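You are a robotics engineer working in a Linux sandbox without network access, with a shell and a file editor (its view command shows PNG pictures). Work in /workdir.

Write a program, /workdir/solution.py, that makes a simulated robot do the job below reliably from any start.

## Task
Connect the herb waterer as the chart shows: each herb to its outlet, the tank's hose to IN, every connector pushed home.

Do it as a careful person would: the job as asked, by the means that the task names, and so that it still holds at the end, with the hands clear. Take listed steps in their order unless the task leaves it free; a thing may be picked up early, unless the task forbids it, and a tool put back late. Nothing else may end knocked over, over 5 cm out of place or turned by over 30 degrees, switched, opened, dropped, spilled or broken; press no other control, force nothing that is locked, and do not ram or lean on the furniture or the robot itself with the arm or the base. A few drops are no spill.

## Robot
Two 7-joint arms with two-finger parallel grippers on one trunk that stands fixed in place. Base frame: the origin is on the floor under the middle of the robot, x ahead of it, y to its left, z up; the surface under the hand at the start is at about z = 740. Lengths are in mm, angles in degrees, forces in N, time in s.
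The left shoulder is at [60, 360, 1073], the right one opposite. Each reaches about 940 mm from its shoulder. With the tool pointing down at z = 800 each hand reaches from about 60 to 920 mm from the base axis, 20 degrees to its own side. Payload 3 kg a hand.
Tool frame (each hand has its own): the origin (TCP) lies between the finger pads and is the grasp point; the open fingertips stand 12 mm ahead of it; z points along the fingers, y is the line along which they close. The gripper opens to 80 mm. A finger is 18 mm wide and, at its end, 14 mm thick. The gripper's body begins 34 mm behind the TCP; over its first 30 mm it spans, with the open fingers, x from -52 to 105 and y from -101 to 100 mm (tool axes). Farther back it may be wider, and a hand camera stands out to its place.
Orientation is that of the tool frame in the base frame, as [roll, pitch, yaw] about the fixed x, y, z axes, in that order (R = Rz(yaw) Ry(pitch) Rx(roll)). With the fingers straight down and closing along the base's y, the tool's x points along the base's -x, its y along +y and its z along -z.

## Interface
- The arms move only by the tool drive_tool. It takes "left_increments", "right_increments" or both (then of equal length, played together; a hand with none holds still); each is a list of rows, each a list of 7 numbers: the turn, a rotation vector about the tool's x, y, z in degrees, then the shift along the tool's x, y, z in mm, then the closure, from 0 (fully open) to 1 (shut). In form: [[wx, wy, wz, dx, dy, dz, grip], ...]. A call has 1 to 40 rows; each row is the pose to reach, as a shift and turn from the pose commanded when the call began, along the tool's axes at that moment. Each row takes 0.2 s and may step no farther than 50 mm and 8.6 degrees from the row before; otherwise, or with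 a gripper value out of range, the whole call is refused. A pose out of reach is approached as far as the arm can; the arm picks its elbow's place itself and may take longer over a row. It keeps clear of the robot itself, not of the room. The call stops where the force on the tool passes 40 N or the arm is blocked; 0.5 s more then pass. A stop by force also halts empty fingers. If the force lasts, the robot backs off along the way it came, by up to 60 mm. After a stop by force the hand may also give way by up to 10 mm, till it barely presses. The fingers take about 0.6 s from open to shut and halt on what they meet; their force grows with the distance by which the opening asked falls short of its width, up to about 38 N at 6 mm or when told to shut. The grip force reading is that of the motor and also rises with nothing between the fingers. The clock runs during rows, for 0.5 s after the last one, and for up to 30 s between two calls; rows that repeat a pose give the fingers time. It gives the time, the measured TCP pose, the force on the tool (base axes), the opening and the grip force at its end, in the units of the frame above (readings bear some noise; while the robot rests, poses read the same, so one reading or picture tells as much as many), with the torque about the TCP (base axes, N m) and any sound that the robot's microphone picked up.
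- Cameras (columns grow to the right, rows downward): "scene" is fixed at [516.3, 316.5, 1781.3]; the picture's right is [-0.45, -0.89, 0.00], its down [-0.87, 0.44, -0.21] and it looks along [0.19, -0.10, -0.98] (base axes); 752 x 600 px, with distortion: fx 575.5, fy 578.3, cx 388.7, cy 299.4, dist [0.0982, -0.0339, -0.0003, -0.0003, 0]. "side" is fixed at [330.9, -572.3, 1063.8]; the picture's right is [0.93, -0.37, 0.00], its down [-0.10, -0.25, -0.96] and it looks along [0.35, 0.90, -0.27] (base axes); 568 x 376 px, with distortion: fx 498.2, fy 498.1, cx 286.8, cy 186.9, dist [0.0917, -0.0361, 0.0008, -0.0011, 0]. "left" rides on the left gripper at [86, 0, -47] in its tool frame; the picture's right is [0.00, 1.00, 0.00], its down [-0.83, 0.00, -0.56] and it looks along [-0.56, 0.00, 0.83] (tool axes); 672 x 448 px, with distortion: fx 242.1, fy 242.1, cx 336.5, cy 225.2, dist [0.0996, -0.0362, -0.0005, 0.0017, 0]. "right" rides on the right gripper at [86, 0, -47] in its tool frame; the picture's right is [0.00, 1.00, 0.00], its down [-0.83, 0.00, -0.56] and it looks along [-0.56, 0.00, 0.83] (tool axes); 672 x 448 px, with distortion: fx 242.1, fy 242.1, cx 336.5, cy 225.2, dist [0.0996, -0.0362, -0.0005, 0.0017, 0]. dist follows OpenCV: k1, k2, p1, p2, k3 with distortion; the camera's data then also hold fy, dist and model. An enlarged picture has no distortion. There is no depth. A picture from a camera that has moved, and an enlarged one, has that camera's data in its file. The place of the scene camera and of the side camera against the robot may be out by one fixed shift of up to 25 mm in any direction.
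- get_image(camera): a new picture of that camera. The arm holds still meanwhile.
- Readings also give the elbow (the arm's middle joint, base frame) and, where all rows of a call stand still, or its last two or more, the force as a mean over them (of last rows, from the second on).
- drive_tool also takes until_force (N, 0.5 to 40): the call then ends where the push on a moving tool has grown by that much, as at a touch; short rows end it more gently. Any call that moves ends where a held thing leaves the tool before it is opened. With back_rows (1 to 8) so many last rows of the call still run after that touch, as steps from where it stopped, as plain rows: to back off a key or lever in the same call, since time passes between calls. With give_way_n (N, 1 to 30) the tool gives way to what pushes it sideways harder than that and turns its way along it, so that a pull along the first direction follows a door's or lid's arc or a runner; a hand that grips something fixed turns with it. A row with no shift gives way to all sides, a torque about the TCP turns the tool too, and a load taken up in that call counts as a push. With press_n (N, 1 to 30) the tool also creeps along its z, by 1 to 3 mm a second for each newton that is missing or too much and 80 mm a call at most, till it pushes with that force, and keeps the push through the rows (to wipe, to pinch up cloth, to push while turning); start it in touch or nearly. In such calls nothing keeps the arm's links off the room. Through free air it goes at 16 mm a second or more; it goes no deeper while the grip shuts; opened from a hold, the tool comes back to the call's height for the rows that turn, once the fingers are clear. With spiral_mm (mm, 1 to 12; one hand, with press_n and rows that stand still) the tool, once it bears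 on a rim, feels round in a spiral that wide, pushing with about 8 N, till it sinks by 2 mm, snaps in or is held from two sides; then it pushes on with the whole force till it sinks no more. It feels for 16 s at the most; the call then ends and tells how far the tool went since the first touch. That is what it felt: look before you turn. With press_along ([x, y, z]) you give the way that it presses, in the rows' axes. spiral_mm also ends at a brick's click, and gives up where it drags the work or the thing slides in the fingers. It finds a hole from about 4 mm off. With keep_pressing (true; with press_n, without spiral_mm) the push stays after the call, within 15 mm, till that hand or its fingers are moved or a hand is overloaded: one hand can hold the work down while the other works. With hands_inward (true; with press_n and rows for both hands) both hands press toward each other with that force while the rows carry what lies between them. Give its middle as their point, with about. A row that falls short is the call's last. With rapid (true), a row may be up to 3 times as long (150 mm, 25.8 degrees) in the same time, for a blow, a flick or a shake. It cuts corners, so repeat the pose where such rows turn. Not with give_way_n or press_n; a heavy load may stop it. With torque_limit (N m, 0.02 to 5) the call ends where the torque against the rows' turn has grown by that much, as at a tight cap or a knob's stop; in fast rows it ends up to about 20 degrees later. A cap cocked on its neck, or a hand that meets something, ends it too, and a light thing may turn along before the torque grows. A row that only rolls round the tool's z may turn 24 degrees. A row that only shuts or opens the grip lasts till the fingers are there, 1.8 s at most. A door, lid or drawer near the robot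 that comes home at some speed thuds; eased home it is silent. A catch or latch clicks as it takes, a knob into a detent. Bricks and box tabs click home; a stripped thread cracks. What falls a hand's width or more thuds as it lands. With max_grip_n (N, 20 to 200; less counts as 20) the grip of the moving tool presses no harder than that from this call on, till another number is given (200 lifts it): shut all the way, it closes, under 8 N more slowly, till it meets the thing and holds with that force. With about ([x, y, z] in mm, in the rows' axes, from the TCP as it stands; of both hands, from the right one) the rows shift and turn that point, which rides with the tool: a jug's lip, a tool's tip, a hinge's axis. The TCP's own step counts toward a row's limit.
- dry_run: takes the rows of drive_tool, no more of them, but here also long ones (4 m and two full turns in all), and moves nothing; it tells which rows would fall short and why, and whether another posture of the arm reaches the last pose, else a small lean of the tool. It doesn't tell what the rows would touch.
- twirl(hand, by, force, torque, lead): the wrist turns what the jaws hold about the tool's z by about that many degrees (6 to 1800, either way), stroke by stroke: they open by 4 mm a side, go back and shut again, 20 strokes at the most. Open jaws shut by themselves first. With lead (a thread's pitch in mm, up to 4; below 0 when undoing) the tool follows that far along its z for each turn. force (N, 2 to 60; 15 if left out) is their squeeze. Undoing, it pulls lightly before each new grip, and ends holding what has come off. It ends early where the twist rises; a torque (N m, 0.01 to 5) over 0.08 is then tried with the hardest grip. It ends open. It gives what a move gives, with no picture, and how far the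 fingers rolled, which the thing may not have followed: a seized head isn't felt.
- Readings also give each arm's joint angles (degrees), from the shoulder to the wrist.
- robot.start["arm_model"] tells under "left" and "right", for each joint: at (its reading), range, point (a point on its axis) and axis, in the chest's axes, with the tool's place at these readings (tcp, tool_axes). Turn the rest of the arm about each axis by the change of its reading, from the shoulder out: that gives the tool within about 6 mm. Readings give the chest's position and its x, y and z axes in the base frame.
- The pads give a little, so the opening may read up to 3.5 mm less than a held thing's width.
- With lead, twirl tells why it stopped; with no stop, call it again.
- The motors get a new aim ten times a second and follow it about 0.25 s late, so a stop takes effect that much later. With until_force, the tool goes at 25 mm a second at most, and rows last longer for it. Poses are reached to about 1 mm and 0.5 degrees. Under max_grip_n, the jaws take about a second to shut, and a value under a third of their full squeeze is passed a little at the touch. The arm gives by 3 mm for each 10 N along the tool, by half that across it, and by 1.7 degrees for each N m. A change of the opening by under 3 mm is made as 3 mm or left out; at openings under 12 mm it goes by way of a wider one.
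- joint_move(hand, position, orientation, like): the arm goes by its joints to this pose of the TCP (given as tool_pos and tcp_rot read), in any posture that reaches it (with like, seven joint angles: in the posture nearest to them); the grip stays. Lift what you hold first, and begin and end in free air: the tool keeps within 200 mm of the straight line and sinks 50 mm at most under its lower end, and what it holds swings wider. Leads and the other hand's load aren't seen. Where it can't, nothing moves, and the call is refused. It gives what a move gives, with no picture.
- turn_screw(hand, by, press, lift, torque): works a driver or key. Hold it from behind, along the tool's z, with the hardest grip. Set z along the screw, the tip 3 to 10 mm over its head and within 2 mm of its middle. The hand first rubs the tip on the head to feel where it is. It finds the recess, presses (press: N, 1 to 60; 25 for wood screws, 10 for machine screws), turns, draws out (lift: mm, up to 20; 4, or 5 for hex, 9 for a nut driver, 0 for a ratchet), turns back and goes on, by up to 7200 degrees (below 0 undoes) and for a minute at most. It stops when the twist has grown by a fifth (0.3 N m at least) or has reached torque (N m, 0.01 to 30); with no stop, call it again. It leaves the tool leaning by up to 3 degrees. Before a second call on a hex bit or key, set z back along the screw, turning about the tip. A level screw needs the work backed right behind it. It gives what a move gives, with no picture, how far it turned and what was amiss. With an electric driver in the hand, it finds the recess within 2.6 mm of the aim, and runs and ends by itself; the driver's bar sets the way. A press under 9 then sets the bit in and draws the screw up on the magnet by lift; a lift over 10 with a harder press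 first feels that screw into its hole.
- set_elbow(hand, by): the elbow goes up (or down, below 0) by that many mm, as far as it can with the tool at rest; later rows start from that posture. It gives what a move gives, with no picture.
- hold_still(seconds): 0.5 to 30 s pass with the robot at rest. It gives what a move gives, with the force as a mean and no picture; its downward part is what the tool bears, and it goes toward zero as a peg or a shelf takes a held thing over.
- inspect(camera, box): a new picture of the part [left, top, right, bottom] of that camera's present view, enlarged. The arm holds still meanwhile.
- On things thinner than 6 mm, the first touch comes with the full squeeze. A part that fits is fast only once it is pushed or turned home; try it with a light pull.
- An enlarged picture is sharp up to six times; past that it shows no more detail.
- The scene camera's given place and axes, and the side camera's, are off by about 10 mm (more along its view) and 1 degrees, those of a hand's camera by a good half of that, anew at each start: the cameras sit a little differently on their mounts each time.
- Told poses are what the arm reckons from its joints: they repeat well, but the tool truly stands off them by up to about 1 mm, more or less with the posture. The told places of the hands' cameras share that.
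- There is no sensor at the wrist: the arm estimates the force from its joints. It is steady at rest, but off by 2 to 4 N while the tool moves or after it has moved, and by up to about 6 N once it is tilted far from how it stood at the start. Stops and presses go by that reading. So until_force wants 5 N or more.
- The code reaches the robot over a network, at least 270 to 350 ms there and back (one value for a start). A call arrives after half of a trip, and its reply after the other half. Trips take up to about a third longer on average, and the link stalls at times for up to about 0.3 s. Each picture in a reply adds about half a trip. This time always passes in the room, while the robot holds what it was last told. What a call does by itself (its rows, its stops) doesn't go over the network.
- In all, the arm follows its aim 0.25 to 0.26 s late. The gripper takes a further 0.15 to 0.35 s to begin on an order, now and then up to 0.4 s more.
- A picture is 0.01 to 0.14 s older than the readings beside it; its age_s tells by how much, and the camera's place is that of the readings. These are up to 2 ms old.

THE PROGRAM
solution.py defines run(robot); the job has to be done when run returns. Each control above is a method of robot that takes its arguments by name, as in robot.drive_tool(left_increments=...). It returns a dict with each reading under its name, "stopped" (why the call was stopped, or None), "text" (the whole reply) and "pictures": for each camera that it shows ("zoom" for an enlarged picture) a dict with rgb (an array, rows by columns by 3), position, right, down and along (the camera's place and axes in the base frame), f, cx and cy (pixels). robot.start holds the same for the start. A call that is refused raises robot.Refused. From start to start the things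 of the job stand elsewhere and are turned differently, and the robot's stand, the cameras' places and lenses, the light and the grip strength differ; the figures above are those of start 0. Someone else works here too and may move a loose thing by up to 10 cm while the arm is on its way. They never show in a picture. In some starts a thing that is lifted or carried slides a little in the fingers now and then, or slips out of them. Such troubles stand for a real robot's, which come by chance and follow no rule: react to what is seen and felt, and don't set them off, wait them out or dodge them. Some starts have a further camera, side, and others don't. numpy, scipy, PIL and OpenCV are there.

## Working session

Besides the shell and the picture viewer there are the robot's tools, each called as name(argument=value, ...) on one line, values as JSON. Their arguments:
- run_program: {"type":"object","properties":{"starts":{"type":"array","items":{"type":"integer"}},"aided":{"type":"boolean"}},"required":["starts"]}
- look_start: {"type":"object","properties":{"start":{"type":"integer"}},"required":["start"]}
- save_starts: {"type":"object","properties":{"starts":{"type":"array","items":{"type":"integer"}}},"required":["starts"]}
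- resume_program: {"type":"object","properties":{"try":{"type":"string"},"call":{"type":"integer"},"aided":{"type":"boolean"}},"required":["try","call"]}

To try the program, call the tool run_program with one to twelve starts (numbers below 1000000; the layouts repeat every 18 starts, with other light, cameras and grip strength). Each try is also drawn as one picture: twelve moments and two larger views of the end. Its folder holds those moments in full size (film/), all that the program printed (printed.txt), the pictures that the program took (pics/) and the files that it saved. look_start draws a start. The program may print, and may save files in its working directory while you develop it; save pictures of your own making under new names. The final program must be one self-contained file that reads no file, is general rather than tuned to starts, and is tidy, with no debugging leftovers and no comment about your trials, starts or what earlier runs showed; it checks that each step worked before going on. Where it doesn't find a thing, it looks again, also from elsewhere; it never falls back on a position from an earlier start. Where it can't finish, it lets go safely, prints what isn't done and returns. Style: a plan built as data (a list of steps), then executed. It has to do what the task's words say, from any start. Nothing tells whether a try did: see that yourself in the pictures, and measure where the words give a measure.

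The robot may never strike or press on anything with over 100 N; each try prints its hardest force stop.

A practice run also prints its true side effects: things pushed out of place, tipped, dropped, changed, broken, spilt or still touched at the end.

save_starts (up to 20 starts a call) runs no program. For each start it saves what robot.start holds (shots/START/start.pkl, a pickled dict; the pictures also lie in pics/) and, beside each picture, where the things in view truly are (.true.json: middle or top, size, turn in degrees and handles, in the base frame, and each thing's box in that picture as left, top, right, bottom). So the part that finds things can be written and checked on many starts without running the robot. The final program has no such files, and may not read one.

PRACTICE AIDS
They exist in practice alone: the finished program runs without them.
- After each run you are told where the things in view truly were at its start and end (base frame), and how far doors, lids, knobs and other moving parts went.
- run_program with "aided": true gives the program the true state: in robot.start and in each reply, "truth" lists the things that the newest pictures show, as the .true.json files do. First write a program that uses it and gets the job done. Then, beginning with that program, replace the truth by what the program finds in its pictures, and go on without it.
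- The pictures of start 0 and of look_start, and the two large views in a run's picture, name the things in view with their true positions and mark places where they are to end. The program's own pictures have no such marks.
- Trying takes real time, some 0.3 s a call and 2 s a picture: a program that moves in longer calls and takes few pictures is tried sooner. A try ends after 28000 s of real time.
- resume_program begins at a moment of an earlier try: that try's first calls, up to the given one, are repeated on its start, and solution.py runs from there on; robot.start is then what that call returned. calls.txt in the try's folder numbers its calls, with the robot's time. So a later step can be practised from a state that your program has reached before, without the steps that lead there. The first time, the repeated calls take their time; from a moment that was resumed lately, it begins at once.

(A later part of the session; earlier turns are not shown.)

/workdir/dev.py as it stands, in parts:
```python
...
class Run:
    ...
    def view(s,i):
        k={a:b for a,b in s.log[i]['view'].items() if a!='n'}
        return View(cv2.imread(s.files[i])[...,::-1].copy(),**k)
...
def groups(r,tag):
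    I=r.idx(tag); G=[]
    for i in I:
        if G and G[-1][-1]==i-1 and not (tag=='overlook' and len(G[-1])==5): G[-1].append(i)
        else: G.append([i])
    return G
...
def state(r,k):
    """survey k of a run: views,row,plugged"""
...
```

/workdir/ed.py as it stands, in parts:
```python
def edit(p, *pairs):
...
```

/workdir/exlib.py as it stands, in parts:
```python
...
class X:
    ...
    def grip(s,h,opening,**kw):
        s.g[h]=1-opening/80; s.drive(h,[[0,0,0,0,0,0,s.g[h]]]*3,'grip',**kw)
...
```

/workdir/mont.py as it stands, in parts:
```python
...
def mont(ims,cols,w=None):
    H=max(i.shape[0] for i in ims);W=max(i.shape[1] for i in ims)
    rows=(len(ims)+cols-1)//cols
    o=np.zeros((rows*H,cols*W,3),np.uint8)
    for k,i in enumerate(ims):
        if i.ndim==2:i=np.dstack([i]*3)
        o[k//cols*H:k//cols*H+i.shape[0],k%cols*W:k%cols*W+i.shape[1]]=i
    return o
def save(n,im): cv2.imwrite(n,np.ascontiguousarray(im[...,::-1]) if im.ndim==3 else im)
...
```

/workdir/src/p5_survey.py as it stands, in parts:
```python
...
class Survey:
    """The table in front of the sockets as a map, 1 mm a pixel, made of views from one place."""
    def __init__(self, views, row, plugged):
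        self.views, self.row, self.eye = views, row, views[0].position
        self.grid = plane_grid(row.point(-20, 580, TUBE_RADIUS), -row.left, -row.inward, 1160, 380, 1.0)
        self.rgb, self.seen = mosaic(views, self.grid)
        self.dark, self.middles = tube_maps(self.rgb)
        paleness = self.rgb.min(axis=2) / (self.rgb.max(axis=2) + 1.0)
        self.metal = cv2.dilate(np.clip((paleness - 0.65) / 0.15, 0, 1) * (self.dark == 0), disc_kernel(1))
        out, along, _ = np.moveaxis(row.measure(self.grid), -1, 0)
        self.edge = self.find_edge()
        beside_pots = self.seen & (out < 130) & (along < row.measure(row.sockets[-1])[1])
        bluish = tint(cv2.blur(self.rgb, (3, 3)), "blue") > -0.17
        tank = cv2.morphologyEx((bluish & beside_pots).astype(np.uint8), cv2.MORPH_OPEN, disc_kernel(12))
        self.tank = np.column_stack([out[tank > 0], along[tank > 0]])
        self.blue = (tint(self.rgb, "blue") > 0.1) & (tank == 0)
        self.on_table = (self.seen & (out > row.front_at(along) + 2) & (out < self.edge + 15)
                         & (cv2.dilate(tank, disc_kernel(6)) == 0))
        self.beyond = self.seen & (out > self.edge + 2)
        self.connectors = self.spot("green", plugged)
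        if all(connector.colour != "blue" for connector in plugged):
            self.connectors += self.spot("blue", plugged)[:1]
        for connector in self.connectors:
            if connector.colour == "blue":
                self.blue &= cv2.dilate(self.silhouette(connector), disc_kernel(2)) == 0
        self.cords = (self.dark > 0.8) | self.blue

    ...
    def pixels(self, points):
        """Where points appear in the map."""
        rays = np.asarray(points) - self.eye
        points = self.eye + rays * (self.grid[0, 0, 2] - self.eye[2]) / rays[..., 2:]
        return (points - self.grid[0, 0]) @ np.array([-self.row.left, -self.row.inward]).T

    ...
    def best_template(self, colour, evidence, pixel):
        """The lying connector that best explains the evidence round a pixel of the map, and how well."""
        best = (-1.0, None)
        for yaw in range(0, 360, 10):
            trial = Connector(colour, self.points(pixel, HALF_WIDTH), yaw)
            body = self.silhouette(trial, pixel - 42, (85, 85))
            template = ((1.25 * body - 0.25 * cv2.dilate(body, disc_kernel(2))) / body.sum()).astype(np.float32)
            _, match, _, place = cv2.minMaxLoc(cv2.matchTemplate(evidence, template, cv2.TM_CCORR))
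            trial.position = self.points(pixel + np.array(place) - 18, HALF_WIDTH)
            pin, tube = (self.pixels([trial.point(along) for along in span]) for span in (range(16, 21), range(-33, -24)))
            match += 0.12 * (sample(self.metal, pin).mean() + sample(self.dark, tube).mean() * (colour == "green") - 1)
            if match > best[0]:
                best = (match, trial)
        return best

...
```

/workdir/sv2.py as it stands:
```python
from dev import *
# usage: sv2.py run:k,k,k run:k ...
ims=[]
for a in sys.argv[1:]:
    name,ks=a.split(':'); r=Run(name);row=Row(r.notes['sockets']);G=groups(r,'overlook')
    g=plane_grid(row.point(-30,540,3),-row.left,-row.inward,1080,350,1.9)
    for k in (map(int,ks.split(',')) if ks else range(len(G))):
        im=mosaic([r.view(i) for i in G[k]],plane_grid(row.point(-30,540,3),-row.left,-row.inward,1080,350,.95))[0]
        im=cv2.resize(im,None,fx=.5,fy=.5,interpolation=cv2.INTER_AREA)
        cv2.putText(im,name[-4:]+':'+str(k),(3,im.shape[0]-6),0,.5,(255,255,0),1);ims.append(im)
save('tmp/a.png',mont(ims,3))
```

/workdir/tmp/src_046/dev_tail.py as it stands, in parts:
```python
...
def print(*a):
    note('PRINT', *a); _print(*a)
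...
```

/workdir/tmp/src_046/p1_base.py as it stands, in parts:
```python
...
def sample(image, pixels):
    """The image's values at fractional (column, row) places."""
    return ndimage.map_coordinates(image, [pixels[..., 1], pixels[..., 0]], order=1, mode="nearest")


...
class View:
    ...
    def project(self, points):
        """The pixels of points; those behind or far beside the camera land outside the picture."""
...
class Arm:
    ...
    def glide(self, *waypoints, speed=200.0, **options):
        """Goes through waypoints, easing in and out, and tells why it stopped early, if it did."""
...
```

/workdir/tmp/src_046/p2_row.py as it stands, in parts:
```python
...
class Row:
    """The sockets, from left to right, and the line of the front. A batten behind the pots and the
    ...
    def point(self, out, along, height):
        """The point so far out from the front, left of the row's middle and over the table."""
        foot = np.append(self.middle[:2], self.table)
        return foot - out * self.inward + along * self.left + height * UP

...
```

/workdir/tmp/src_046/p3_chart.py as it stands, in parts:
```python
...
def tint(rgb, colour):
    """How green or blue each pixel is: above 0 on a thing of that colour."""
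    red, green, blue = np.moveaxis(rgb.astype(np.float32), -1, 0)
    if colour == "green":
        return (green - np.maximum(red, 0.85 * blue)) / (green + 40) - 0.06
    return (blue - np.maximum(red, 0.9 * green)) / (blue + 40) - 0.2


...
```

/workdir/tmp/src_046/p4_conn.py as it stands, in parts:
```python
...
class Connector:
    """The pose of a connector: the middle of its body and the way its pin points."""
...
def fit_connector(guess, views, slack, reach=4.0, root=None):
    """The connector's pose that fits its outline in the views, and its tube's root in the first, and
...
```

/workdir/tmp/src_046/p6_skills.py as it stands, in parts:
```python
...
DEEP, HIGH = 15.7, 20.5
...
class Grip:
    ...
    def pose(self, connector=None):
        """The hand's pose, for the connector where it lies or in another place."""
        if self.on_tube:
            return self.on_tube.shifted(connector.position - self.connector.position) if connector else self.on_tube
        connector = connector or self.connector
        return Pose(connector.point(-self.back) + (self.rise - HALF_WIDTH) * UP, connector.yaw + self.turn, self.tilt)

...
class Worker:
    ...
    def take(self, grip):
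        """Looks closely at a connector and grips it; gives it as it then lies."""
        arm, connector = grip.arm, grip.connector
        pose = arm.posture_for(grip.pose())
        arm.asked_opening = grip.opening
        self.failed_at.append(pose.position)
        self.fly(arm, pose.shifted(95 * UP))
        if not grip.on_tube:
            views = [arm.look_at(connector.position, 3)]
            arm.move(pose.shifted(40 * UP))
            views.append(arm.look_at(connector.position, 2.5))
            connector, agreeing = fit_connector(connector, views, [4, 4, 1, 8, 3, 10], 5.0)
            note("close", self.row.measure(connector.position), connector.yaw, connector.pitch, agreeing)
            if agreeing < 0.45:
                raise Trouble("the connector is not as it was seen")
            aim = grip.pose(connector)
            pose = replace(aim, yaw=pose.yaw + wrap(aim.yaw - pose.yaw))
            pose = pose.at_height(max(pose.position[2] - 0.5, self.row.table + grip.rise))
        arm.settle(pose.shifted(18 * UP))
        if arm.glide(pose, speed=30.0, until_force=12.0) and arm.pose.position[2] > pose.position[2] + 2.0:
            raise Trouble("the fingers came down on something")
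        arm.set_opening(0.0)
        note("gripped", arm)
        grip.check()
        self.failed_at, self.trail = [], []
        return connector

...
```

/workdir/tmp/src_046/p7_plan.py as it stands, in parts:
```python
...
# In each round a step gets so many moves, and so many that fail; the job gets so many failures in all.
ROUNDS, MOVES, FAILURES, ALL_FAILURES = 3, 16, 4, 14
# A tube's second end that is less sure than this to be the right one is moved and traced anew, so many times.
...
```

View /workdir/tmp/a.png

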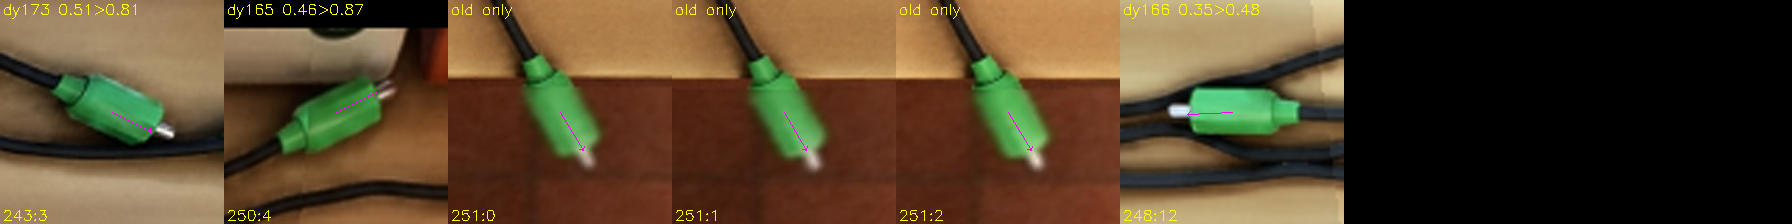

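```bash
cd /workdir; head -22 runs/046_start251/events.txt | cut -c1-200; python sv2.py 046_start251:0,2,3,4,5,6 046_start250:1,2,3,4,5,6,7,8,9,10,11,12
```

```text
[56 p31 t76] push back [0, 1, 2] 0 [50.2 38.1 26. ] 6.95
[60 p31 t97] push 33.00 [] [-1.8  0.7 -0.7] 0.60 [-3.6 -0.2 -0.6] [-0.3  0.1 -0. ]
[68 p36 t104] moved [0, 1, 2] [47.8 24.2  0.8 15.4 15.3 15.2]
[68 p36 t104] push back [0, 1, 2] 2 [ 0.8 12.7 24.3] -6.73
[72 p36 t123] push 33.00 [] [-0.6 -0.  -0. ] 0.10 [-0.9  0.1 -2.1] [-0.1 -0.3  0.1]
[80 p41 t130] moved [0, 1, 2] [-1.7 12.3 26.2 -5.8 -6.4 -7. ]
[80 p41 t130] ORDER 218 [((0, 5), 130), ((4, 10), 140), ((8,), 52), ((1, 7), 133), ((6, 9), 236), ((2, 3), 208)]
[80 p41 t130] MOVE pot 1 to outlet 3 0 [148.6 419.4   7.5] 89 85 [77, 85, 88, 18, 18] 11 278.00
[80 p41 t130] relay None right 15.70 3.00 0.00 False [ 288.6 -198.7   16.2] [ 165.  -300.     7.5] 211.17
[86 p43 t148] close [ 293.2 -201.8    6.4] 209.35 -6.91 0.93
[90 p43 t156] gripped right [ 290.7 -199.9   15.4] [209.4  19.7   0.2] F[ 0.7  1.8 -1.4] o14.4
[102 p48 t180] ORDER 253 [((4, 10), 140), ((8,), 51), ((0, 5), 93), ((1, 7), 130), ((6, 9), 235), ((2, 3), 208)]
[102 p48 t180] MOVE pot 5 to outlet 2 10 [ 122.4 -354.1    7.5] 273 60 [90, 60, 73, 87, 60] 11 278.00
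[108 p50 t198] close [ 123.6 -356.3    7.7] 272.05 -1.30 0.91
[111 p50 t204] gripped left [ 123.7 -347.2   15.5] [-87.9  28.    0.1] F[-1.6  0.3  1.8] o14.2
[112 p50 t208] carry 135.00 0
[117 p52 t218] box [-0.6  0.   0.3] 0.04
[118 p53 t218] held [ 0.   0.5 -0.4] 0.07 2.32 -0.10 0.64
[122 p53 t230] push 30.00 ['heard: snap'] [ 1.3 -1.  -0.5] -0.38 [-5.   1.1 -1.2] [-0.1 -0.1  0.1]
[122 p53 t230] miss True [ 1.2 -0.9 -0.7]
[126 p54 t236] gap -0.35 [ 0.7 -0.5  0. ]
[132 p59 t240] MOVE pot 5 to outlet 2 4 [169.2 171.    7.6] 109 84 [84, 90, 79, 90, 79] 10 278.00
```

View /workdir/tmp/a.png

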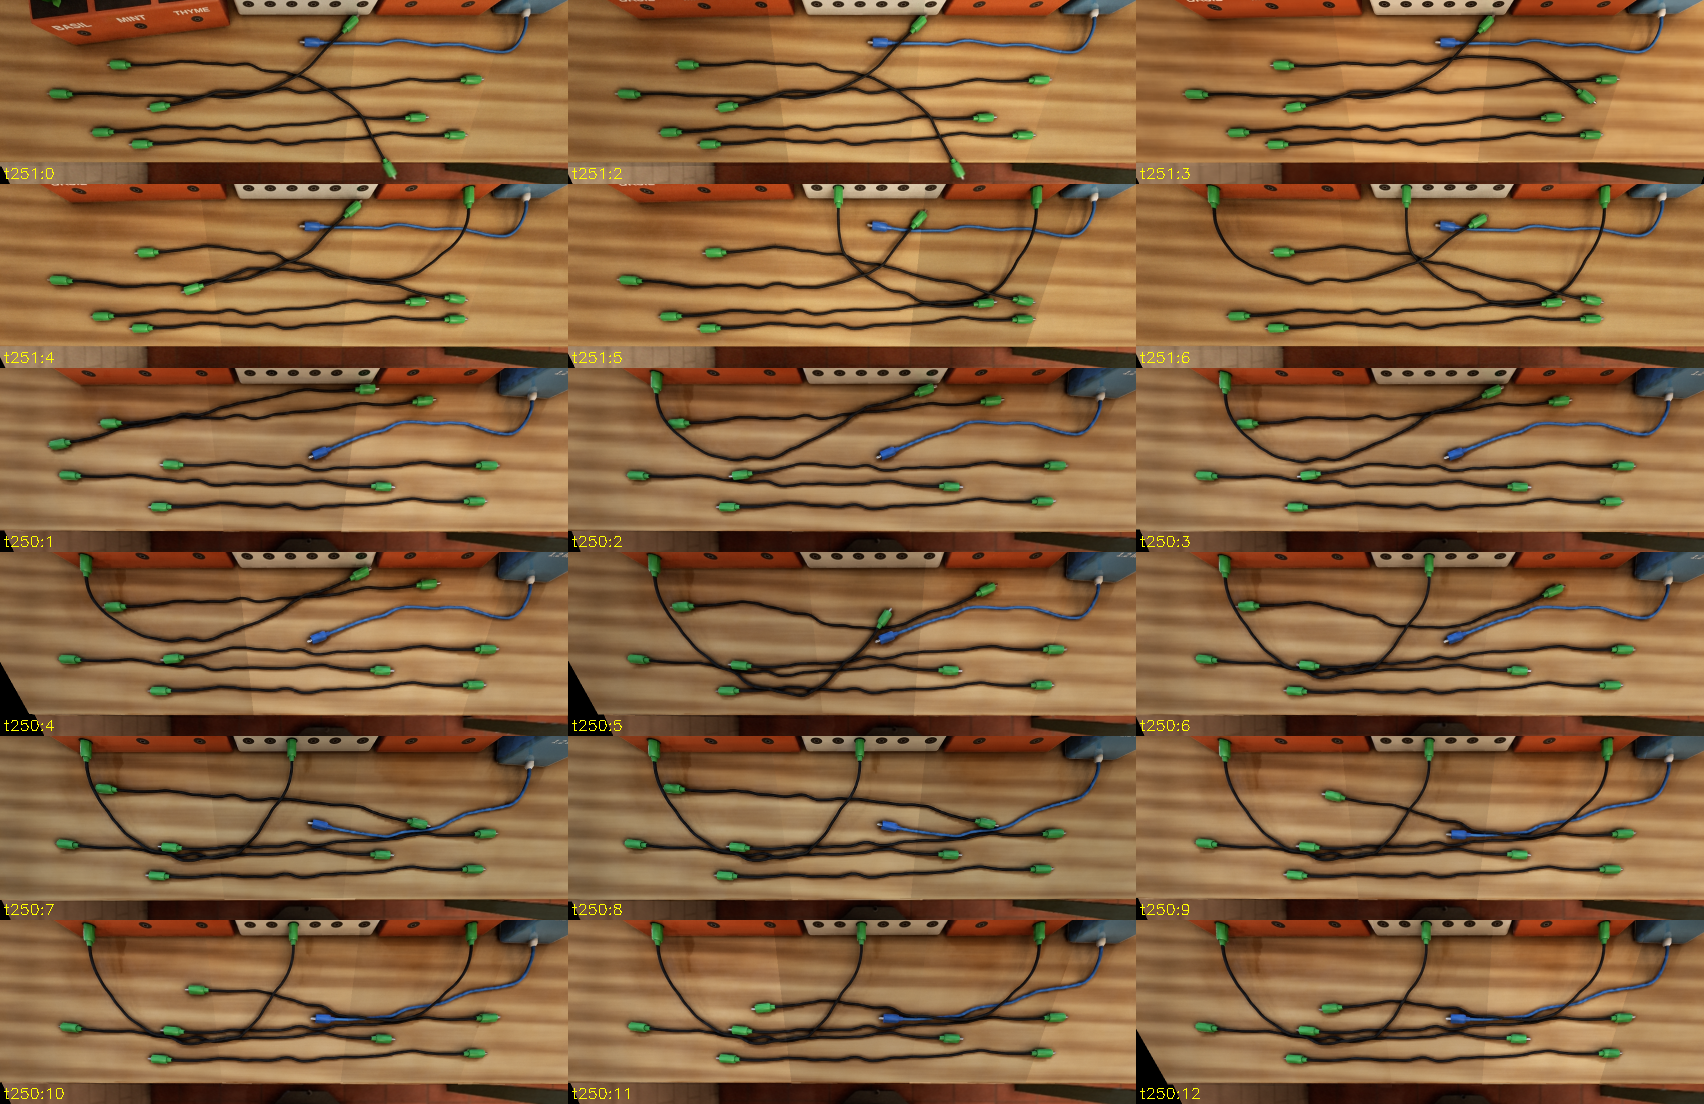

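```bash
cd /workdir; cat > /tmp/e5.py <<'EOF'
from ed import edit
edit('src/p5_survey.py',('(out < self.edge + 15)','(out < self.edge + 22)'))
EOF
PYTHONPATH=. python /tmp/e5.py
cat > t17.py <<'EOF'
from dev import *
# close looks: forward against flipped fit
import re
out=[]
for name in sys.argv[1:]:
    r=Run(name); row=Row(r.notes['sockets'])
    for l in open(r.d+'/events.txt'):
        m=re.match(r'\[\d+ p(\d+) t\d+\] close \[(.*)\] (\S+) (\S+) (\S+)',l)
        if not m: continue
        p=int(m[1]); e=r.log[p-1]; row=Row(e['sockets'].copy())
        V=[r.view(p-2),r.view(p-1)]
        pos=row.point(*map(float,m[2].split()))
        col='blue' if sample(tint(V[0].rgb,'blue'),V[0].project(pos)[None])[0]>0 else 'green'
        c=Connector(col,pos,float(m[3]),float(m[4]))
        a,fa=fit_connector(c,V,[4,4,1,8,3,10],5.0)
        b,fb=fit_connector(Connector(col,c.position,c.yaw+180,-c.pitch),V,[4,4,1,8,3,10],5.0)
        out.append((round(fa-fb,2),round(fa,2),round(fb,2),name[-3:],p))
out.sort(); print(len(out),out[:14],out[len(out)//2])
EOF
export OMP_NUM_THREADS=1 OPENBLAS_NUM_THREADS=1
python t17.py 046_start243 046_start250 046_start251 046_start248 046_start245 046_start249 046_start247 046_start252 & python t17.py 044_start240 044_start239 044_start236 044_start238 044_start235 044_start237 045_start242 045_start241; wait; python t4.py 046_start251 2; cat shots/17/*scene*.true.json | head -c 1500
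```

```text
102 [(0.01, 0.88, 0.87, '238', 137), (0.01, 0.9, 0.9, '240', 167), (0.02, 0.91, 0.89, '236', 195), (0.03, 0.9, 0.87, '237', 70), (0.03, 0.92, 0.89, '237', 174), (0.04, 0.75, 0.7, '242', 133), (0.04, 0.91, 0.87, '238', 170), (0.04, 0.92, 0.88, '237', 59), (0.04, 0.93, 0.88, '237', 186), (0.05, 0.79, 0.74, '241', 181), (0.05, 0.91, 0.85, '241', 143), (0.05, 0.91, 0.86, '237', 128), (0.05, 0.91, 0.86, '241', 110), (0.05, 0.92, 0.87, '238', 126)] (0.09, 0.93, 0.84, '237', 197)
107 [(-0.14, 0.78, 0.92, '243', 48), (-0.0, 0.89, 0.89, '243', 180), (0.02, 0.88, 0.86, '243', 70), (0.02, 0.91, 0.89, '243', 124), (0.02, 0.91, 0.89, '250', 122), (0.03, 0.9, 0.87, '243', 243), (0.03, 0.91, 0.88, '243', 85), (0.03, 0.91, 0.88, '250', 108), (0.04, 0.88, 0.84, '243', 232), (0.04, 0.91, 0.87, '243', 148), (0.04, 0.92, 0.88, '250', 163), (0.05, 0.86, 0.81, '252', 149), (0.05, 0.91, 0.86, '243', 96), (0.05, 0.91, 0.87, '243', 210)] (0.08, 0.93, 0.84, '251', 185)
2 plugged [] n 11 edge 278 sure [29, 6, 29, 43, 6] unp 0 tank [  -5. -412.] t 4.5
    ORDER 236 [((0, 5), 130), ((4, 10), 139), ((8,), 52), ((1, 7), 133), ((6, 9), 236), ((2, 3), 208)]
   -> pot 1 to outlet 3  0 [148.6 419.4   7.5] 89 ('left', 15.7) t 0.2cat: 'shots/17/*scene*.true.json': No such file or directory
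```

```bash
cd /workdir; cat > /tmp/e6.py <<'EOF'
from ed import edit
edit('src/p6_skills.py',
('''            connector, agreeing = fit_connector(connector, views, [4, 4, 1, 8, 3, 10], 5.0)
''','''            slack = [4, 4, 1, 8, 3, 10]
            connector, agreeing = fit_connector(connector, views, slack, 5.0)
            _, other_way = fit_connector(replace(connector, yaw=connector.yaw + 180), views, slack, 5.0)
'''),
('''            if agreeing < 0.45:
''','''            if agreeing < max(0.45, other_way - 0.07):
'''),
('connector.yaw, connector.pitch, agreeing)\n            if','connector.yaw, connector.pitch, agreeing, other_way)\n            if'))
edit('src/p7_plan.py',('3, 16, 4, 14','3, 16, 4, 20'))
EOF
PYTHONPATH=. python /tmp/e6.py; sed -n '/^\[43[0-9] /,/^\[58[0-9] /p' runs/046_start248/events.txt | grep -v ORDER | cut -c1-150 | head -40;  sed -n '/^\[260 /,/^\[35[0-9] /p' runs/046_start250/events.txt | grep -v ORDER | cut -c1-150 | head -30; python - <<'EOF'
from dev import *
r=Run('046_start248'); print([g[0] for g in groups(r,'overlook')])
ims=[]
for k,g in enumerate(groups(r,'overlook')):
    if 164<=g[0]<=190:
        v,row,pl=state(r,k); S=Survey(v,row,pl.values()); ims.append(S.rgb[100:330,250:922])
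r=Run('046_start250')
ims+=[r.view(i).rgb for i in (106,107,121)]
save('tmp/a.png',np.vstack([mont(ims[:-3],3),mont(ims[-3:],3)]))
EOF
```

```text
[433 p164 t874] gap -0.20 [1.2 0.  0. ]
[439 p169 t881] MOVE pot 3 to outlet 1 2 [200.8 149.    7.5] 91 90 [90] 2 280.00
[439 p169 t881] relay 2 left 15.70 9.00 0.00 True [206.9 -19.4  14.4] [155.  120.    7.5] 91.18
[445 p169 t897] gripped left [205.8 -19.7  18.1] [-97.2  12.1   0.1] F[-0.2  0.5  8.8] o0.0
[445 p169 t897] PRINT pot 3 to outlet 1 (from the left): the left hand's opening of 0.0 mm shows a bad grip
[454 p174 t908] MOVE pot 3 to outlet 1 2 [201.7 151.2   7.6] 87 90 [90] 2 280.00
[454 p174 t908] relay 2 right 15.70 9.00 0.00 True [208.8  48.9  14.4] [175.  130.    7.5] 86.56
[461 p174 t927] gripped right [208.8  49.7  14.2] [99.  12.  -0.1] F[ 0.2 -0.8  2. ] o4.2
[473 p179 t942] MOVE pot 3 to outlet 1 2 [198.  129.2   7.6] 98 90 [90] 2 279.00
[473 p179 t942] relay 2 left 15.70 9.00 0.00 True [194.3 -33.5  14.4] [155.  100.    7.5] 97.60
[480 p179 t961] gripped left [191.3 -34.5  18.4] [-102.9   12.     0.4] F[ 4.2 -1.6  9.3] o0.0
[480 p179 t961] PRINT pot 3 to outlet 1 (from the left): the left hand's opening of 0.0 mm shows a bad grip
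[489 p184 t972] MOVE pot 3 to outlet 1 2 [200.6 130.6   7.6] 93 90 [90] 2 281.00
[489 p184 t972] relay 2 right 15.70 9.00 0.00 True [ 208.5 -260.    14.4] [185.   80.    7.5] 92.93
[495 p184 t990] PRINT pot 3 to outlet 1 (from the left): the fingers came down on something
[504 p189 t999] MOVE pot 3 to outlet 1 2 [200.1 129.7   7.6] 94 90 [90] 2 279.00
[504 p189 t999] relay 2 right 15.70 9.00 0.00 True [ 202.6 -285.7   14.4] [185.   70.    7.5] 93.65
[510 p189 t1017] gripped right [ 202.5 -285.8   15. ] [103.5  11.9  -0. ] F[ 0.5 -1.5  2.2] o3.9
[522 p194 t1035] MOVE pot 3 to outlet 1 2 [198.6  70.9   7.6] 82 90 [90] 2 279.00
[527 p196 t1046] close [200.4  69.5   8.9] 82.76 0.95 0.92
[531 p196 t1054] gripped right [201.3  61.3  21.2] [82.9 28.  -0.2] F[-1.9  0.2 -0.2] o14.0
[532 p196 t1057] carry 135.00 0
[537 p198 t1070] box [-0.3 -0.4 -0.6] -0.06
[538 p199 t1070] held [ 0.1  0.6 -0.2] 0.63 -0.07 -0.25 0.77
[542 p199 t1082] push 30.00 ['heard: snap'] [ 1.1  0.6 -0.3] -0.37 [-2.8  0.9  0.7] [-0.1 -0.1  0.2]
[542 p199 t1082] miss True [ 1.1  0.6 -0.5]
[546 p200 t1088] gap 0.27 [ 0.9 -0.   0. ]
[552 p205 t1091] MOVE pot 3 to outlet 1 3 [ 185.  -349.2    7.5] 266 90 [90] 1 280.00
[557 p207 t1103] close [ 185.5 -349.4    9.3] 265.68 -3.35 0.92
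[561 p207 t1110] gripped right [ 185.2 -340.    17.5] [-94.3  28.2   0.4] F[ 0.7 -1.  -0.7] o14.3
[562 p207 t1114] carry 135.00 0
[567 p209 t1136] box [-0.2 -0.2 -0.7] 0.06
[568 p210 t1136] held [ 0.  -0.3  0.5] -0.49 3.16 -0.05 0.68
[571 p210 t1148] push 30.00 ['heard: snap'] [ 1.2 -0.2  0.7] -0.44 [-4.5 -1.7  0.7] [-0.1 -0.2 -0.2]
[571 p210 t1148] miss True [ 1.2 -0.3  0.5]
[575 p211 t1154] gap -0.37 [ 0.1 -0.3  0. ]
[585 p217 t1169] gap 0.23 [0.1 0.3 0. ]
[260 p106 t526] moved [0, 1, 2] [ 0.7  0.7  0.7 -5.1 -5.1 -5.1]
[260 p106 t526] MOVE pot 5 to outlet 2 4 [137.9 171.4   7.6] 96 82 [82, 82, 90, 90] 8 280.00
[265 p108 t540] close [138.6 174.3   8.6] 96.36 -0.12 0.93
[268 p108 t546] PRINT pot 5 to outlet 2 (from the left): the fingers came down on something
[277 p113 t555] MOVE pot 5 to outlet 2 4 [138.8 172.    7.5] 96 90 [90, 90, 90, 90] 8 280.00
[277 p113 t555] relay 4 left 15.70 3.00 0.00 False [138.5 169.   15.7] [155.  150.    7.5] 96.14
[282 p115 t571] close [137.8 174.    9.4] 96.06 -0.20 0.93
[286 p115 t579] gripped left [137.  170.6  19.3] [96.1 19.9 -0.2] F[ 0.9 -1.4  5.8] o14.3
[298 p120 t597] MOVE pot 5 to outlet 2 4 [156.3 149.6   7.5] 96 90 [90, 90, 90, 90] 8 280.00
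[304 p122 t614] close [158.  153.7   9.8] 96.24 -0.35 0.93
[307 p122 t620] PRINT pot 5 to outlet 2 (from the left): the fingers came down on something
[316 p127 t630] moved [0, 1, 2] [0.5 0.5 0.5 5.5 5.5 5.5]
[316 p127 t630] MOVE pot 5 to outlet 2 4 [156.9 152.2   7.6] 95 90 [90, 90, 90, 90] 8 282.00
[321 p129 t645] close [158.3 153.    9.1] 96.23 0.74 0.93
[325 p129 t652] gripped right [158.1 144.7  22. ] [96.  27.7  0. ] F[-2.6  0.1  3.1] o14.0
[326 p129 t656] carry 135.00 0
[331 p131 t668] box [0.4 2.2 0.9] -0.22
[332 p132 t668] held [0.  0.6 0.1] -0.03 1.37 0.04 0.84
[336 p132 t681] push 30.00 ['heard: snap'] [ 0.4  0.2 -0.1] -0.63 [-3.3  1.2  2.6] [-0.3 -0.2 -0.4]
[336 p132 t681] miss True [ 0.3  0.1 -0.4]
[340 p133 t687] gap 0.34 [-0.8  0.   0. ]
[346 p138 t690] MOVE the tank's hose t 8 [180.2 -70.    7.6] 98 None [90, 90, 90] 7 282.00
[351 p140 t705] close [181.5 -68.8   9.9] 97.52 1.59 0.77
[26, 31, 36, 43, 54, 61, 72, 77, 82, 93, 98, 109, 120, 131, 142, 153, 164, 169, 174, 179, 184, 189, 200, 211]
```

View /workdir/tmp/a.png

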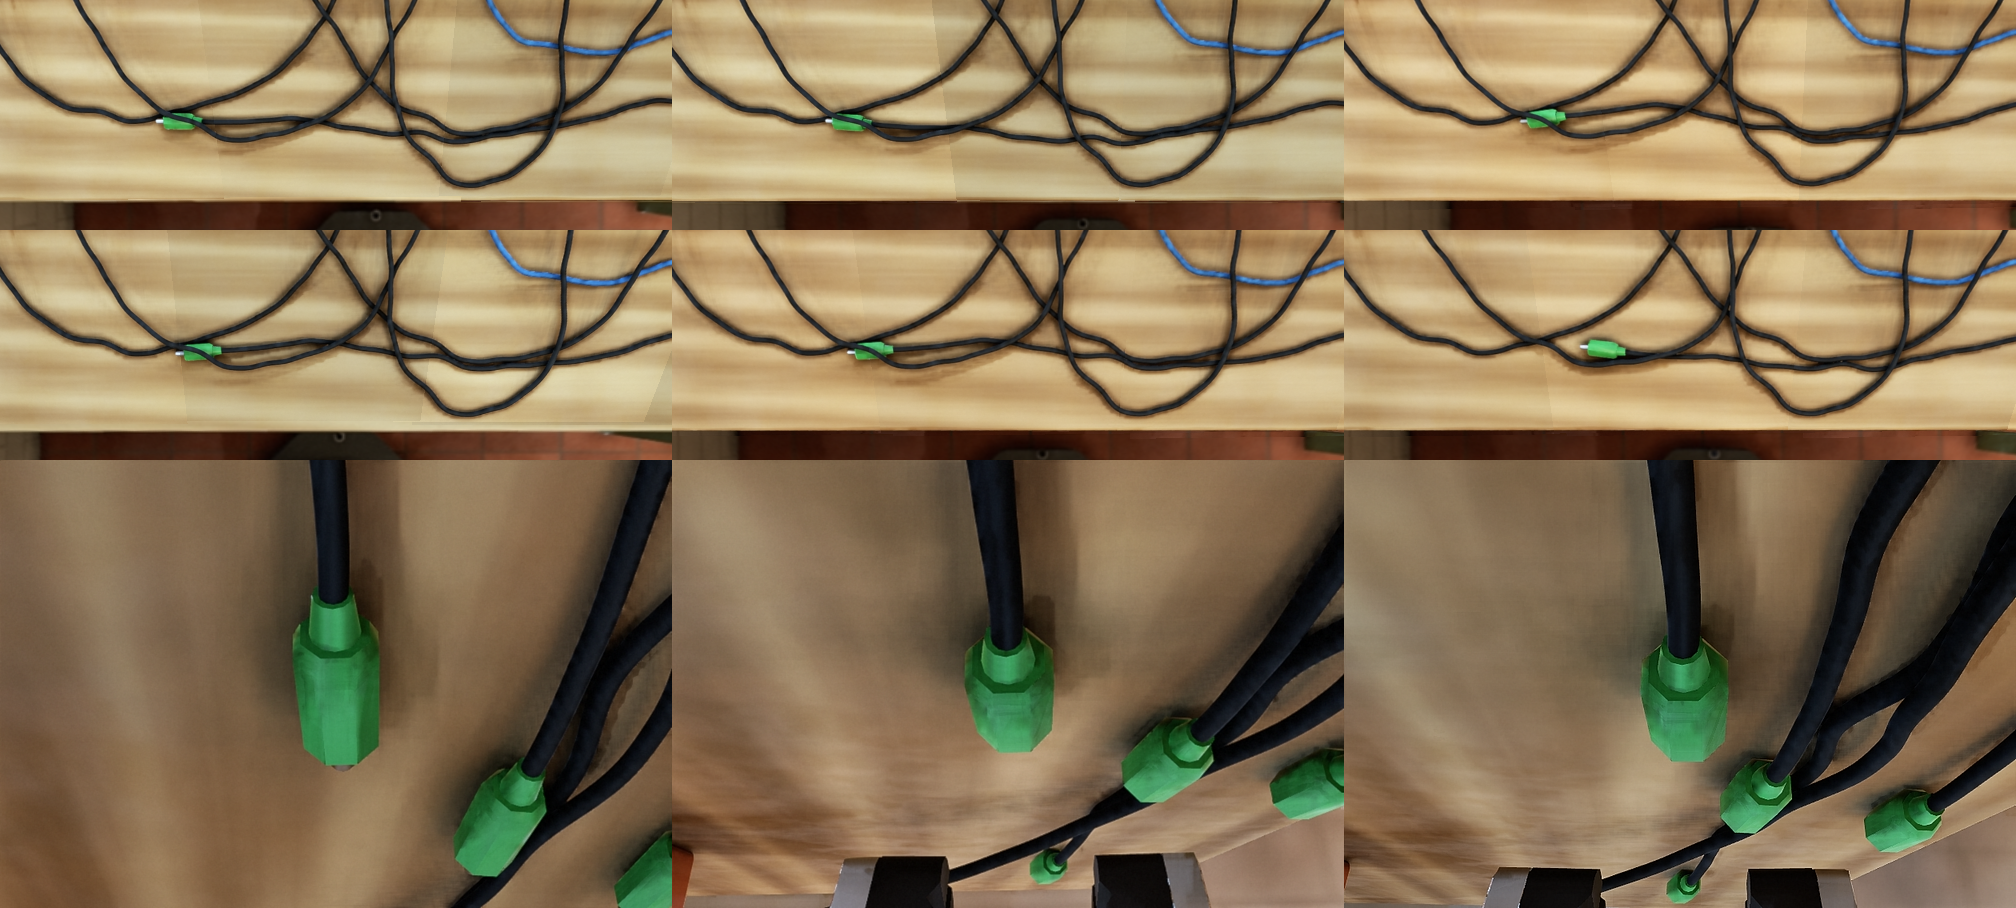

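```bash
cd /workdir; for d in runs/04[0-6]_*; do for c in $(grep "came down" $d/events.txt | sed -E 's/^\[([0-9]+) .*/\1/'); do echo $(basename $d) $(grep -E "^$c " $d/trace.txt | cut -c1-330); done; done; for d in runs/04[0-6]_*; do grep -h PRINT $d/events.txt | sed -E 's/.*: //; s/[-0-9. ]+//g'; done | sort | uniq -c | sort -rn; sed -n '/^class Arm/,$p' src/p1_base.py
```

```text
040_start232 64 t104.0 play<glide<take<relay<move_aside left [552.4, 528.7, 761.3] [-179.0, 19.0, -89.3] F[-0.5, 1.5, 0.1] o21.6 J[9.2, 33.1, -25.3, 133.1, -23.1, 12.5, 101.1] E[297.9, 357.0, 1297.0] stopped in row 5 (left hand): the force on the tool changed by as much as was asked; the commanded pose now lies on the row's line, as far alon
046_start248 495 t990.0 play<glide<take<relay<move_aside right [372.2, -172.3, 757.7] [179.4, 11.7, 100.2] F[1.7, -0.1, 3.0] o15.1 J[-94.8, -27.4, 141.5, 154.8, 35.0, 12.5, 93.9] E[128.0, -162.1, 1324.1] stopped in row 6 (right hand): the force on the tool changed by as much as was asked; the commanded pose now lies on the row's line, as far
046_start250 120 t233.6 play<glide<rake<make_ready<advance left [533.2, 70.9, 765.4] [-179.6, 22.1, 180.0] F[2.7, -1.6, 4.1] o0.0 J[55.0, 36.2, -25.9, 131.7, -35.2, -4.4, 71.4] E[230.9, 179.0, 1284.2] stopped in row 9 (left hand): the force on the tool changed by as much as was asked; the commanded pose now lies on the row's line, as far alo
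046_start250 268 t546.4 play<glide<take<plug<advance left [443.4, 249.6, 757.6] [180.0, 28.1, -83.7] F[0.5, -1.2, 1.8] o21.9 J[101.3, 62.4, -61.2, 140.2, 55.0, 44.2, 89.5] E[72.1, 53.0, 1184.1] stopped in row 6 (left hand): the force on the tool changed by as much as was asked; the commanded pose now lies on the row's line, as far along as t
046_start250 307 t620.3 play<glide<take<plug<advance right [424.7, 228.4, 759.7] [179.7, 27.7, -83.8] F[-2.4, -0.7, 3.1] o21.9 J[37.6, 50.2, 22.0, 104.2, 21.5, 9.1, -67.7] E[272.1, -157.1, 1217.1] stopped in row 5 (right hand): the force on the tool changed by as much as was asked; the commanded pose now lies on the row's line, as far along
     21 [pt]PRINTAllconnectorsarehome
     12 noloosetubeisinsight
      8 theforceonthetoolpasseditslimitatN(thereadingsarefromafterthestop);thecommandedposeisnowthemeasuredone
      5 thefingerscamedownonsomething
      4 thelefthand'sopeningofmmshowsabadgrip
      3 theconnectorisnotasitwasseen
      3 theconnectorhasslippedinthefingers
      1 theviewsofthesocketsdonotagree
      1 thetubeiscaught
      1 therighthanddoesnotreach[]
      1 therighthand'sopeningofmmshowsabadgrip
      1 thelefthanddoesnotreach[]
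      1 theconnectorstaysmmshortofhome
      1 theconnectorhasnotstayedinitssocket
      1 somethingisinthehand'swaybeforethesocket
      1 pottooutlet(fromtheleft);pottooutlet(fromtheleft);pottooutlet(fromtheleft);pottooutlet(fromtheleft);pottooutlet(fromtheleft)
      1 pottooutlet(fromtheleft)
      1 [pt]PRINT[]
class Arm:
    """One arm with its gripper and its camera."""

    def __init__(self, link, name):
        self.link, self.name = link, name
        self.side = SIDE[name]
        self.asked_opening = self.opening
        self.mount = np.zeros(6)
        self.last_yaw = 0.0
        self.first_pose, self.first_view = self.pose, View.of(link.readings["pictures"][name])

    @property
    def pose(self):
        axes = Rotation.from_euler("xyz", self.reading("tcp_rot"), degrees=True).as_matrix()
        yaw, roll, lean = Rotation.from_matrix(axes @ np.diag([-1.0, 1.0, -1.0])).as_euler("ZXY", degrees=True)
        return Pose(self.reading("tool_pos"), self.last_yaw + wrap(yaw - self.last_yaw), -lean, roll)

    @property
    def opening(self):
        return float(self.reading("opening"))

    @property
    def force(self):
        return self.reading("force")

    def reading(self, what):
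        return np.array(self.link.readings[f"{self.name}_{what}"], float)

    def play(self, poses, **options):
        """Drives through poses, one a row, and tells why it stopped early, if it did."""
        for first in range(0, len(poses), 40):
            start, rows = self.pose, []
            for pose in poses[first:first + 40]:
                turn = Rotation.from_matrix(start.axes.T @ pose.axes).as_rotvec(degrees=True)
                row = [*turn, *start.to_tool(pose.position), np.clip(1 - self.asked_opening / FULL_OPENING, 0, 1)]
                rows.append([float(value) for value in row])
            reply = self.link.call("drive_tool", **{f"{self.name}_increments": rows}, **options)
            self.last_yaw = min(poses[first:first + 40],
                                key=lambda pose: abs(wrap(pose.yaw - self.pose.yaw))).yaw
            if reply["stopped"]:
                return reply["stopped"]
        return None

    def glide(self, *waypoints, speed=200.0, **options):
        """Goes through waypoints, easing in and out, and tells why it stopped early, if it did."""
        path = [self.pose, *waypoints]
        rows_for = [max(np.linalg.norm(b.position - a.position) / (0.2 * speed),
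                        np.linalg.norm(b.angles - a.angles) / 7.0, 1e-3) for a, b in zip(path, path[1:])]
        marks = np.concatenate([[0.0], np.cumsum(rows_for)])
        pace = np.ones(int(np.ceil(marks[-1])) + 1)
        pace[[0, -1]] = 0.5
        poses = []
        for mark in np.cumsum(pace) / pace.sum() * marks[-1]:
            leg = min(np.searchsorted(marks, mark) - 1, len(rows_for) - 1)
            poses.append(path[leg].toward(path[leg + 1], (mark - marks[leg]) / rows_for[leg]))
        return self.play(poses + poses[-1:], **options)

    def move(self, *waypoints, speed=200.0, **options):
        """Glides through free air and makes sure of having arrived."""
        stopped = self.glide(*waypoints, speed=speed, **options)
        if stopped:
            raise Trouble(f"the {self.name} hand was stopped: {stopped}")
        if not self.is_at(waypoints[-1], 3.0):
            self.glide(waypoints[-1], speed=speed / 2, **options)
        if not self.is_at(waypoints[-1], 5.0):
            raise Trouble(f"the {self.name} hand does not reach {np.round(waypoints[-1].position)}")

    def swing(self, pose, flipped=False):
        """Goes to a pose in free air by the joints, as nearly in the plain posture with the elbow up as may be,
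        or with the wrist flipped over, which lets a near hand lean far back. Where they find no way, they
        go to a place over the pose, and the rest of the way is straight."""
        aim, turn = self.aim_and_turn(pose)
        pose = replace(pose, yaw=aim + self.side * turn)
        posture = [40.0, 0.0, 110.0, 160.0, 0.0, turn - 170] if flipped else [10.0, 0.0, 120.0, 0.0, 45.0, turn]
        for higher in (0.0, 60.0):
            with suppress(Trouble):
                self.link.call("joint_move", hand=self.name, position=(pose.position + higher * UP).tolist(),
                               orientation=Rotation.from_matrix(pose.axes).as_euler("xyz", degrees=True).tolist(),
                               like=[-self.side * aim, *posture])
                self.last_yaw = pose.yaw
                break
            note("swing refused", higher)
        if not self.is_at(pose, 5.0):
            self.move(pose)

    def settle(self, pose, **options):
        """Moves to a pose and takes out what error is left."""
        self.move(pose, speed=80.0, **options)
        if not self.is_at(pose, 0.4):
            self.play([pose] * 3)

    def is_at(self, pose, tolerance):
        now = self.pose
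        return (np.linalg.norm(now.position - pose.position) < tolerance
                and np.linalg.norm(now.angles - pose.angles) < max(tolerance, 1.0))

    def set_opening(self, opening):
        self.asked_opening = opening
        self.play([self.pose] * 3)

    def shift(self, steps, **options):
        """Shifts the tool from where it was last told to be, which under load is not where it is."""
        axes, closure = self.pose.axes, np.clip(1 - self.asked_opening / FULL_OPENING, 0, 1)
        rows = [[0.0, 0.0, 0.0, *map(float, step @ axes), float(closure)] for step in steps]
        return self.link.call("drive_tool", **{f"{self.name}_increments": rows}, **options)["stopped"]

    def aim_and_turn(self, pose):
        """The arm's bearing and the wrist's turn for a pose."""
        aim = bearing(pose.to_base([0.0, 0.0, -WRIST_LENGTH]) - SHOULDER[self.name])
        return aim, float(wrap(self.side * (pose.yaw - aim) - WRIST_MIDDLE) + WRIST_MIDDLE)

    def posture_for(self, pose):
        """The pose with its yaw in the wrist's range, or None if this arm does not reach it."""
        wrist = pose.to_base([0.0, 0.0, -WRIST_LENGTH]) - SHOULDER[self.name]
        lengthwise = wrist @ pose.axes[:, 2]
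        stretch = np.hypot(np.sqrt(wrist @ wrist - lengthwise ** 2) - WRIST_OFFSET, lengthwise)
        aim, turn = self.aim_and_turn(pose)
        if (abs(turn - WRIST_MIDDLE) > WRIST_RANGE or stretch > LONGEST_STRETCH
                or self.side * pose.position[1] < -FARTHEST_ACROSS):
            return None
        return replace(pose, yaw=aim + self.side * turn)

    def strain(self, pose):
        """How awkward a pose is for this arm: its distance, and more near the end of the wrist's turn."""
        return np.linalg.norm(pose.position - SHOULDER[self.name]) + 10 * max(self.aim_and_turn(pose)[1] - 100, 0)

    def corrected(self, picture):
        """A picture of this hand's camera, placed by the tool's reading and the calibrated mount."""
        view = View.of(picture)
        return replace(view, position=self.pose.to_base(CAMERA_IN_TOOL)).remounted(self.mount)

    def look(self):
        return self.corrected(self.link.call("get_image", camera=self.name)["pictures"][self.name])

    def look_at(self, point, zoom):
        """An enlarged picture round a point."""
        turn = self.pose.axes @ self.first_pose.axes.T
        full = replace(self.first_view, position=self.pose.to_base(CAMERA_IN_TOOL), axes=self.first_view.axes @ turn.T)
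        half = full.size / zoom / 2
        middle = np.clip(full.remounted(self.mount).project(point), half, full.size - half)
        box = [int(round(value)) for value in (*(middle - half), *(middle + half))]
        return self.corrected(self.link.call("inspect", camera=self.name, box=box)["pictures"]["zoom"])
```

```bash
cd /workdir; cat > /tmp/e7.py <<'EOF'
from ed import edit
edit('src/p6_skills.py',
('''        if arm.glide(pose, speed=30.0, until_force=12.0) and arm.pose.position[2] > pose.position[2] + 2.0:
''','''        highest = 2.0 + max(pose.position[2], self.row.table + (0.0 if grip.on_tube else HIGH))
        if arm.glide(pose, speed=30.0, until_force=12.0) and arm.pose.position[2] > highest:
'''))
edit('src/p5_survey.py',
('''            pin, tube = (self.pixels([trial.point(along) for along in span]) for span in (range(16, 21), range(-33, -24)))
            match += 0.12 * (sample(self.metal, pin).mean() + sample(self.dark, tube).mean() * (colour == "green") - 1)
''','''            pin, tube = (sample(image, self.pixels([trial.point(along) for along in span])).mean()
                         for image, span in ((self.metal, range(16, 21)), (self.dark, range(-33, -24))))
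            match += 0.12 * (pin + (tube - 1 if colour == "green" else 0.0))
'''))
EOF
PYTHONPATH=. python /tmp/e7.py; sh build.sh; python t4.py 046_start243 3 | cut -c1-150; awk 'length>120' src/p*.py | grep -v "note(" ; rm -rf tmp/src_047; cp -r src tmp/src_047
```

```text
3 plugged [] n 11 edge 280 sure [43, 50, 28, 33, 28] unp 0 tank [   6. -399.] t 5.3
    ORDER 223 [((4, 10), 94), ((8,), 59), ((0, 5), 114), ((1, 7), 151), ((6, 9), 244), ((2, 3), 142)]
   -> pot 5 to outlet 2  10 [ 142.7 -300.6    7.6] 242 None t 0.2
```

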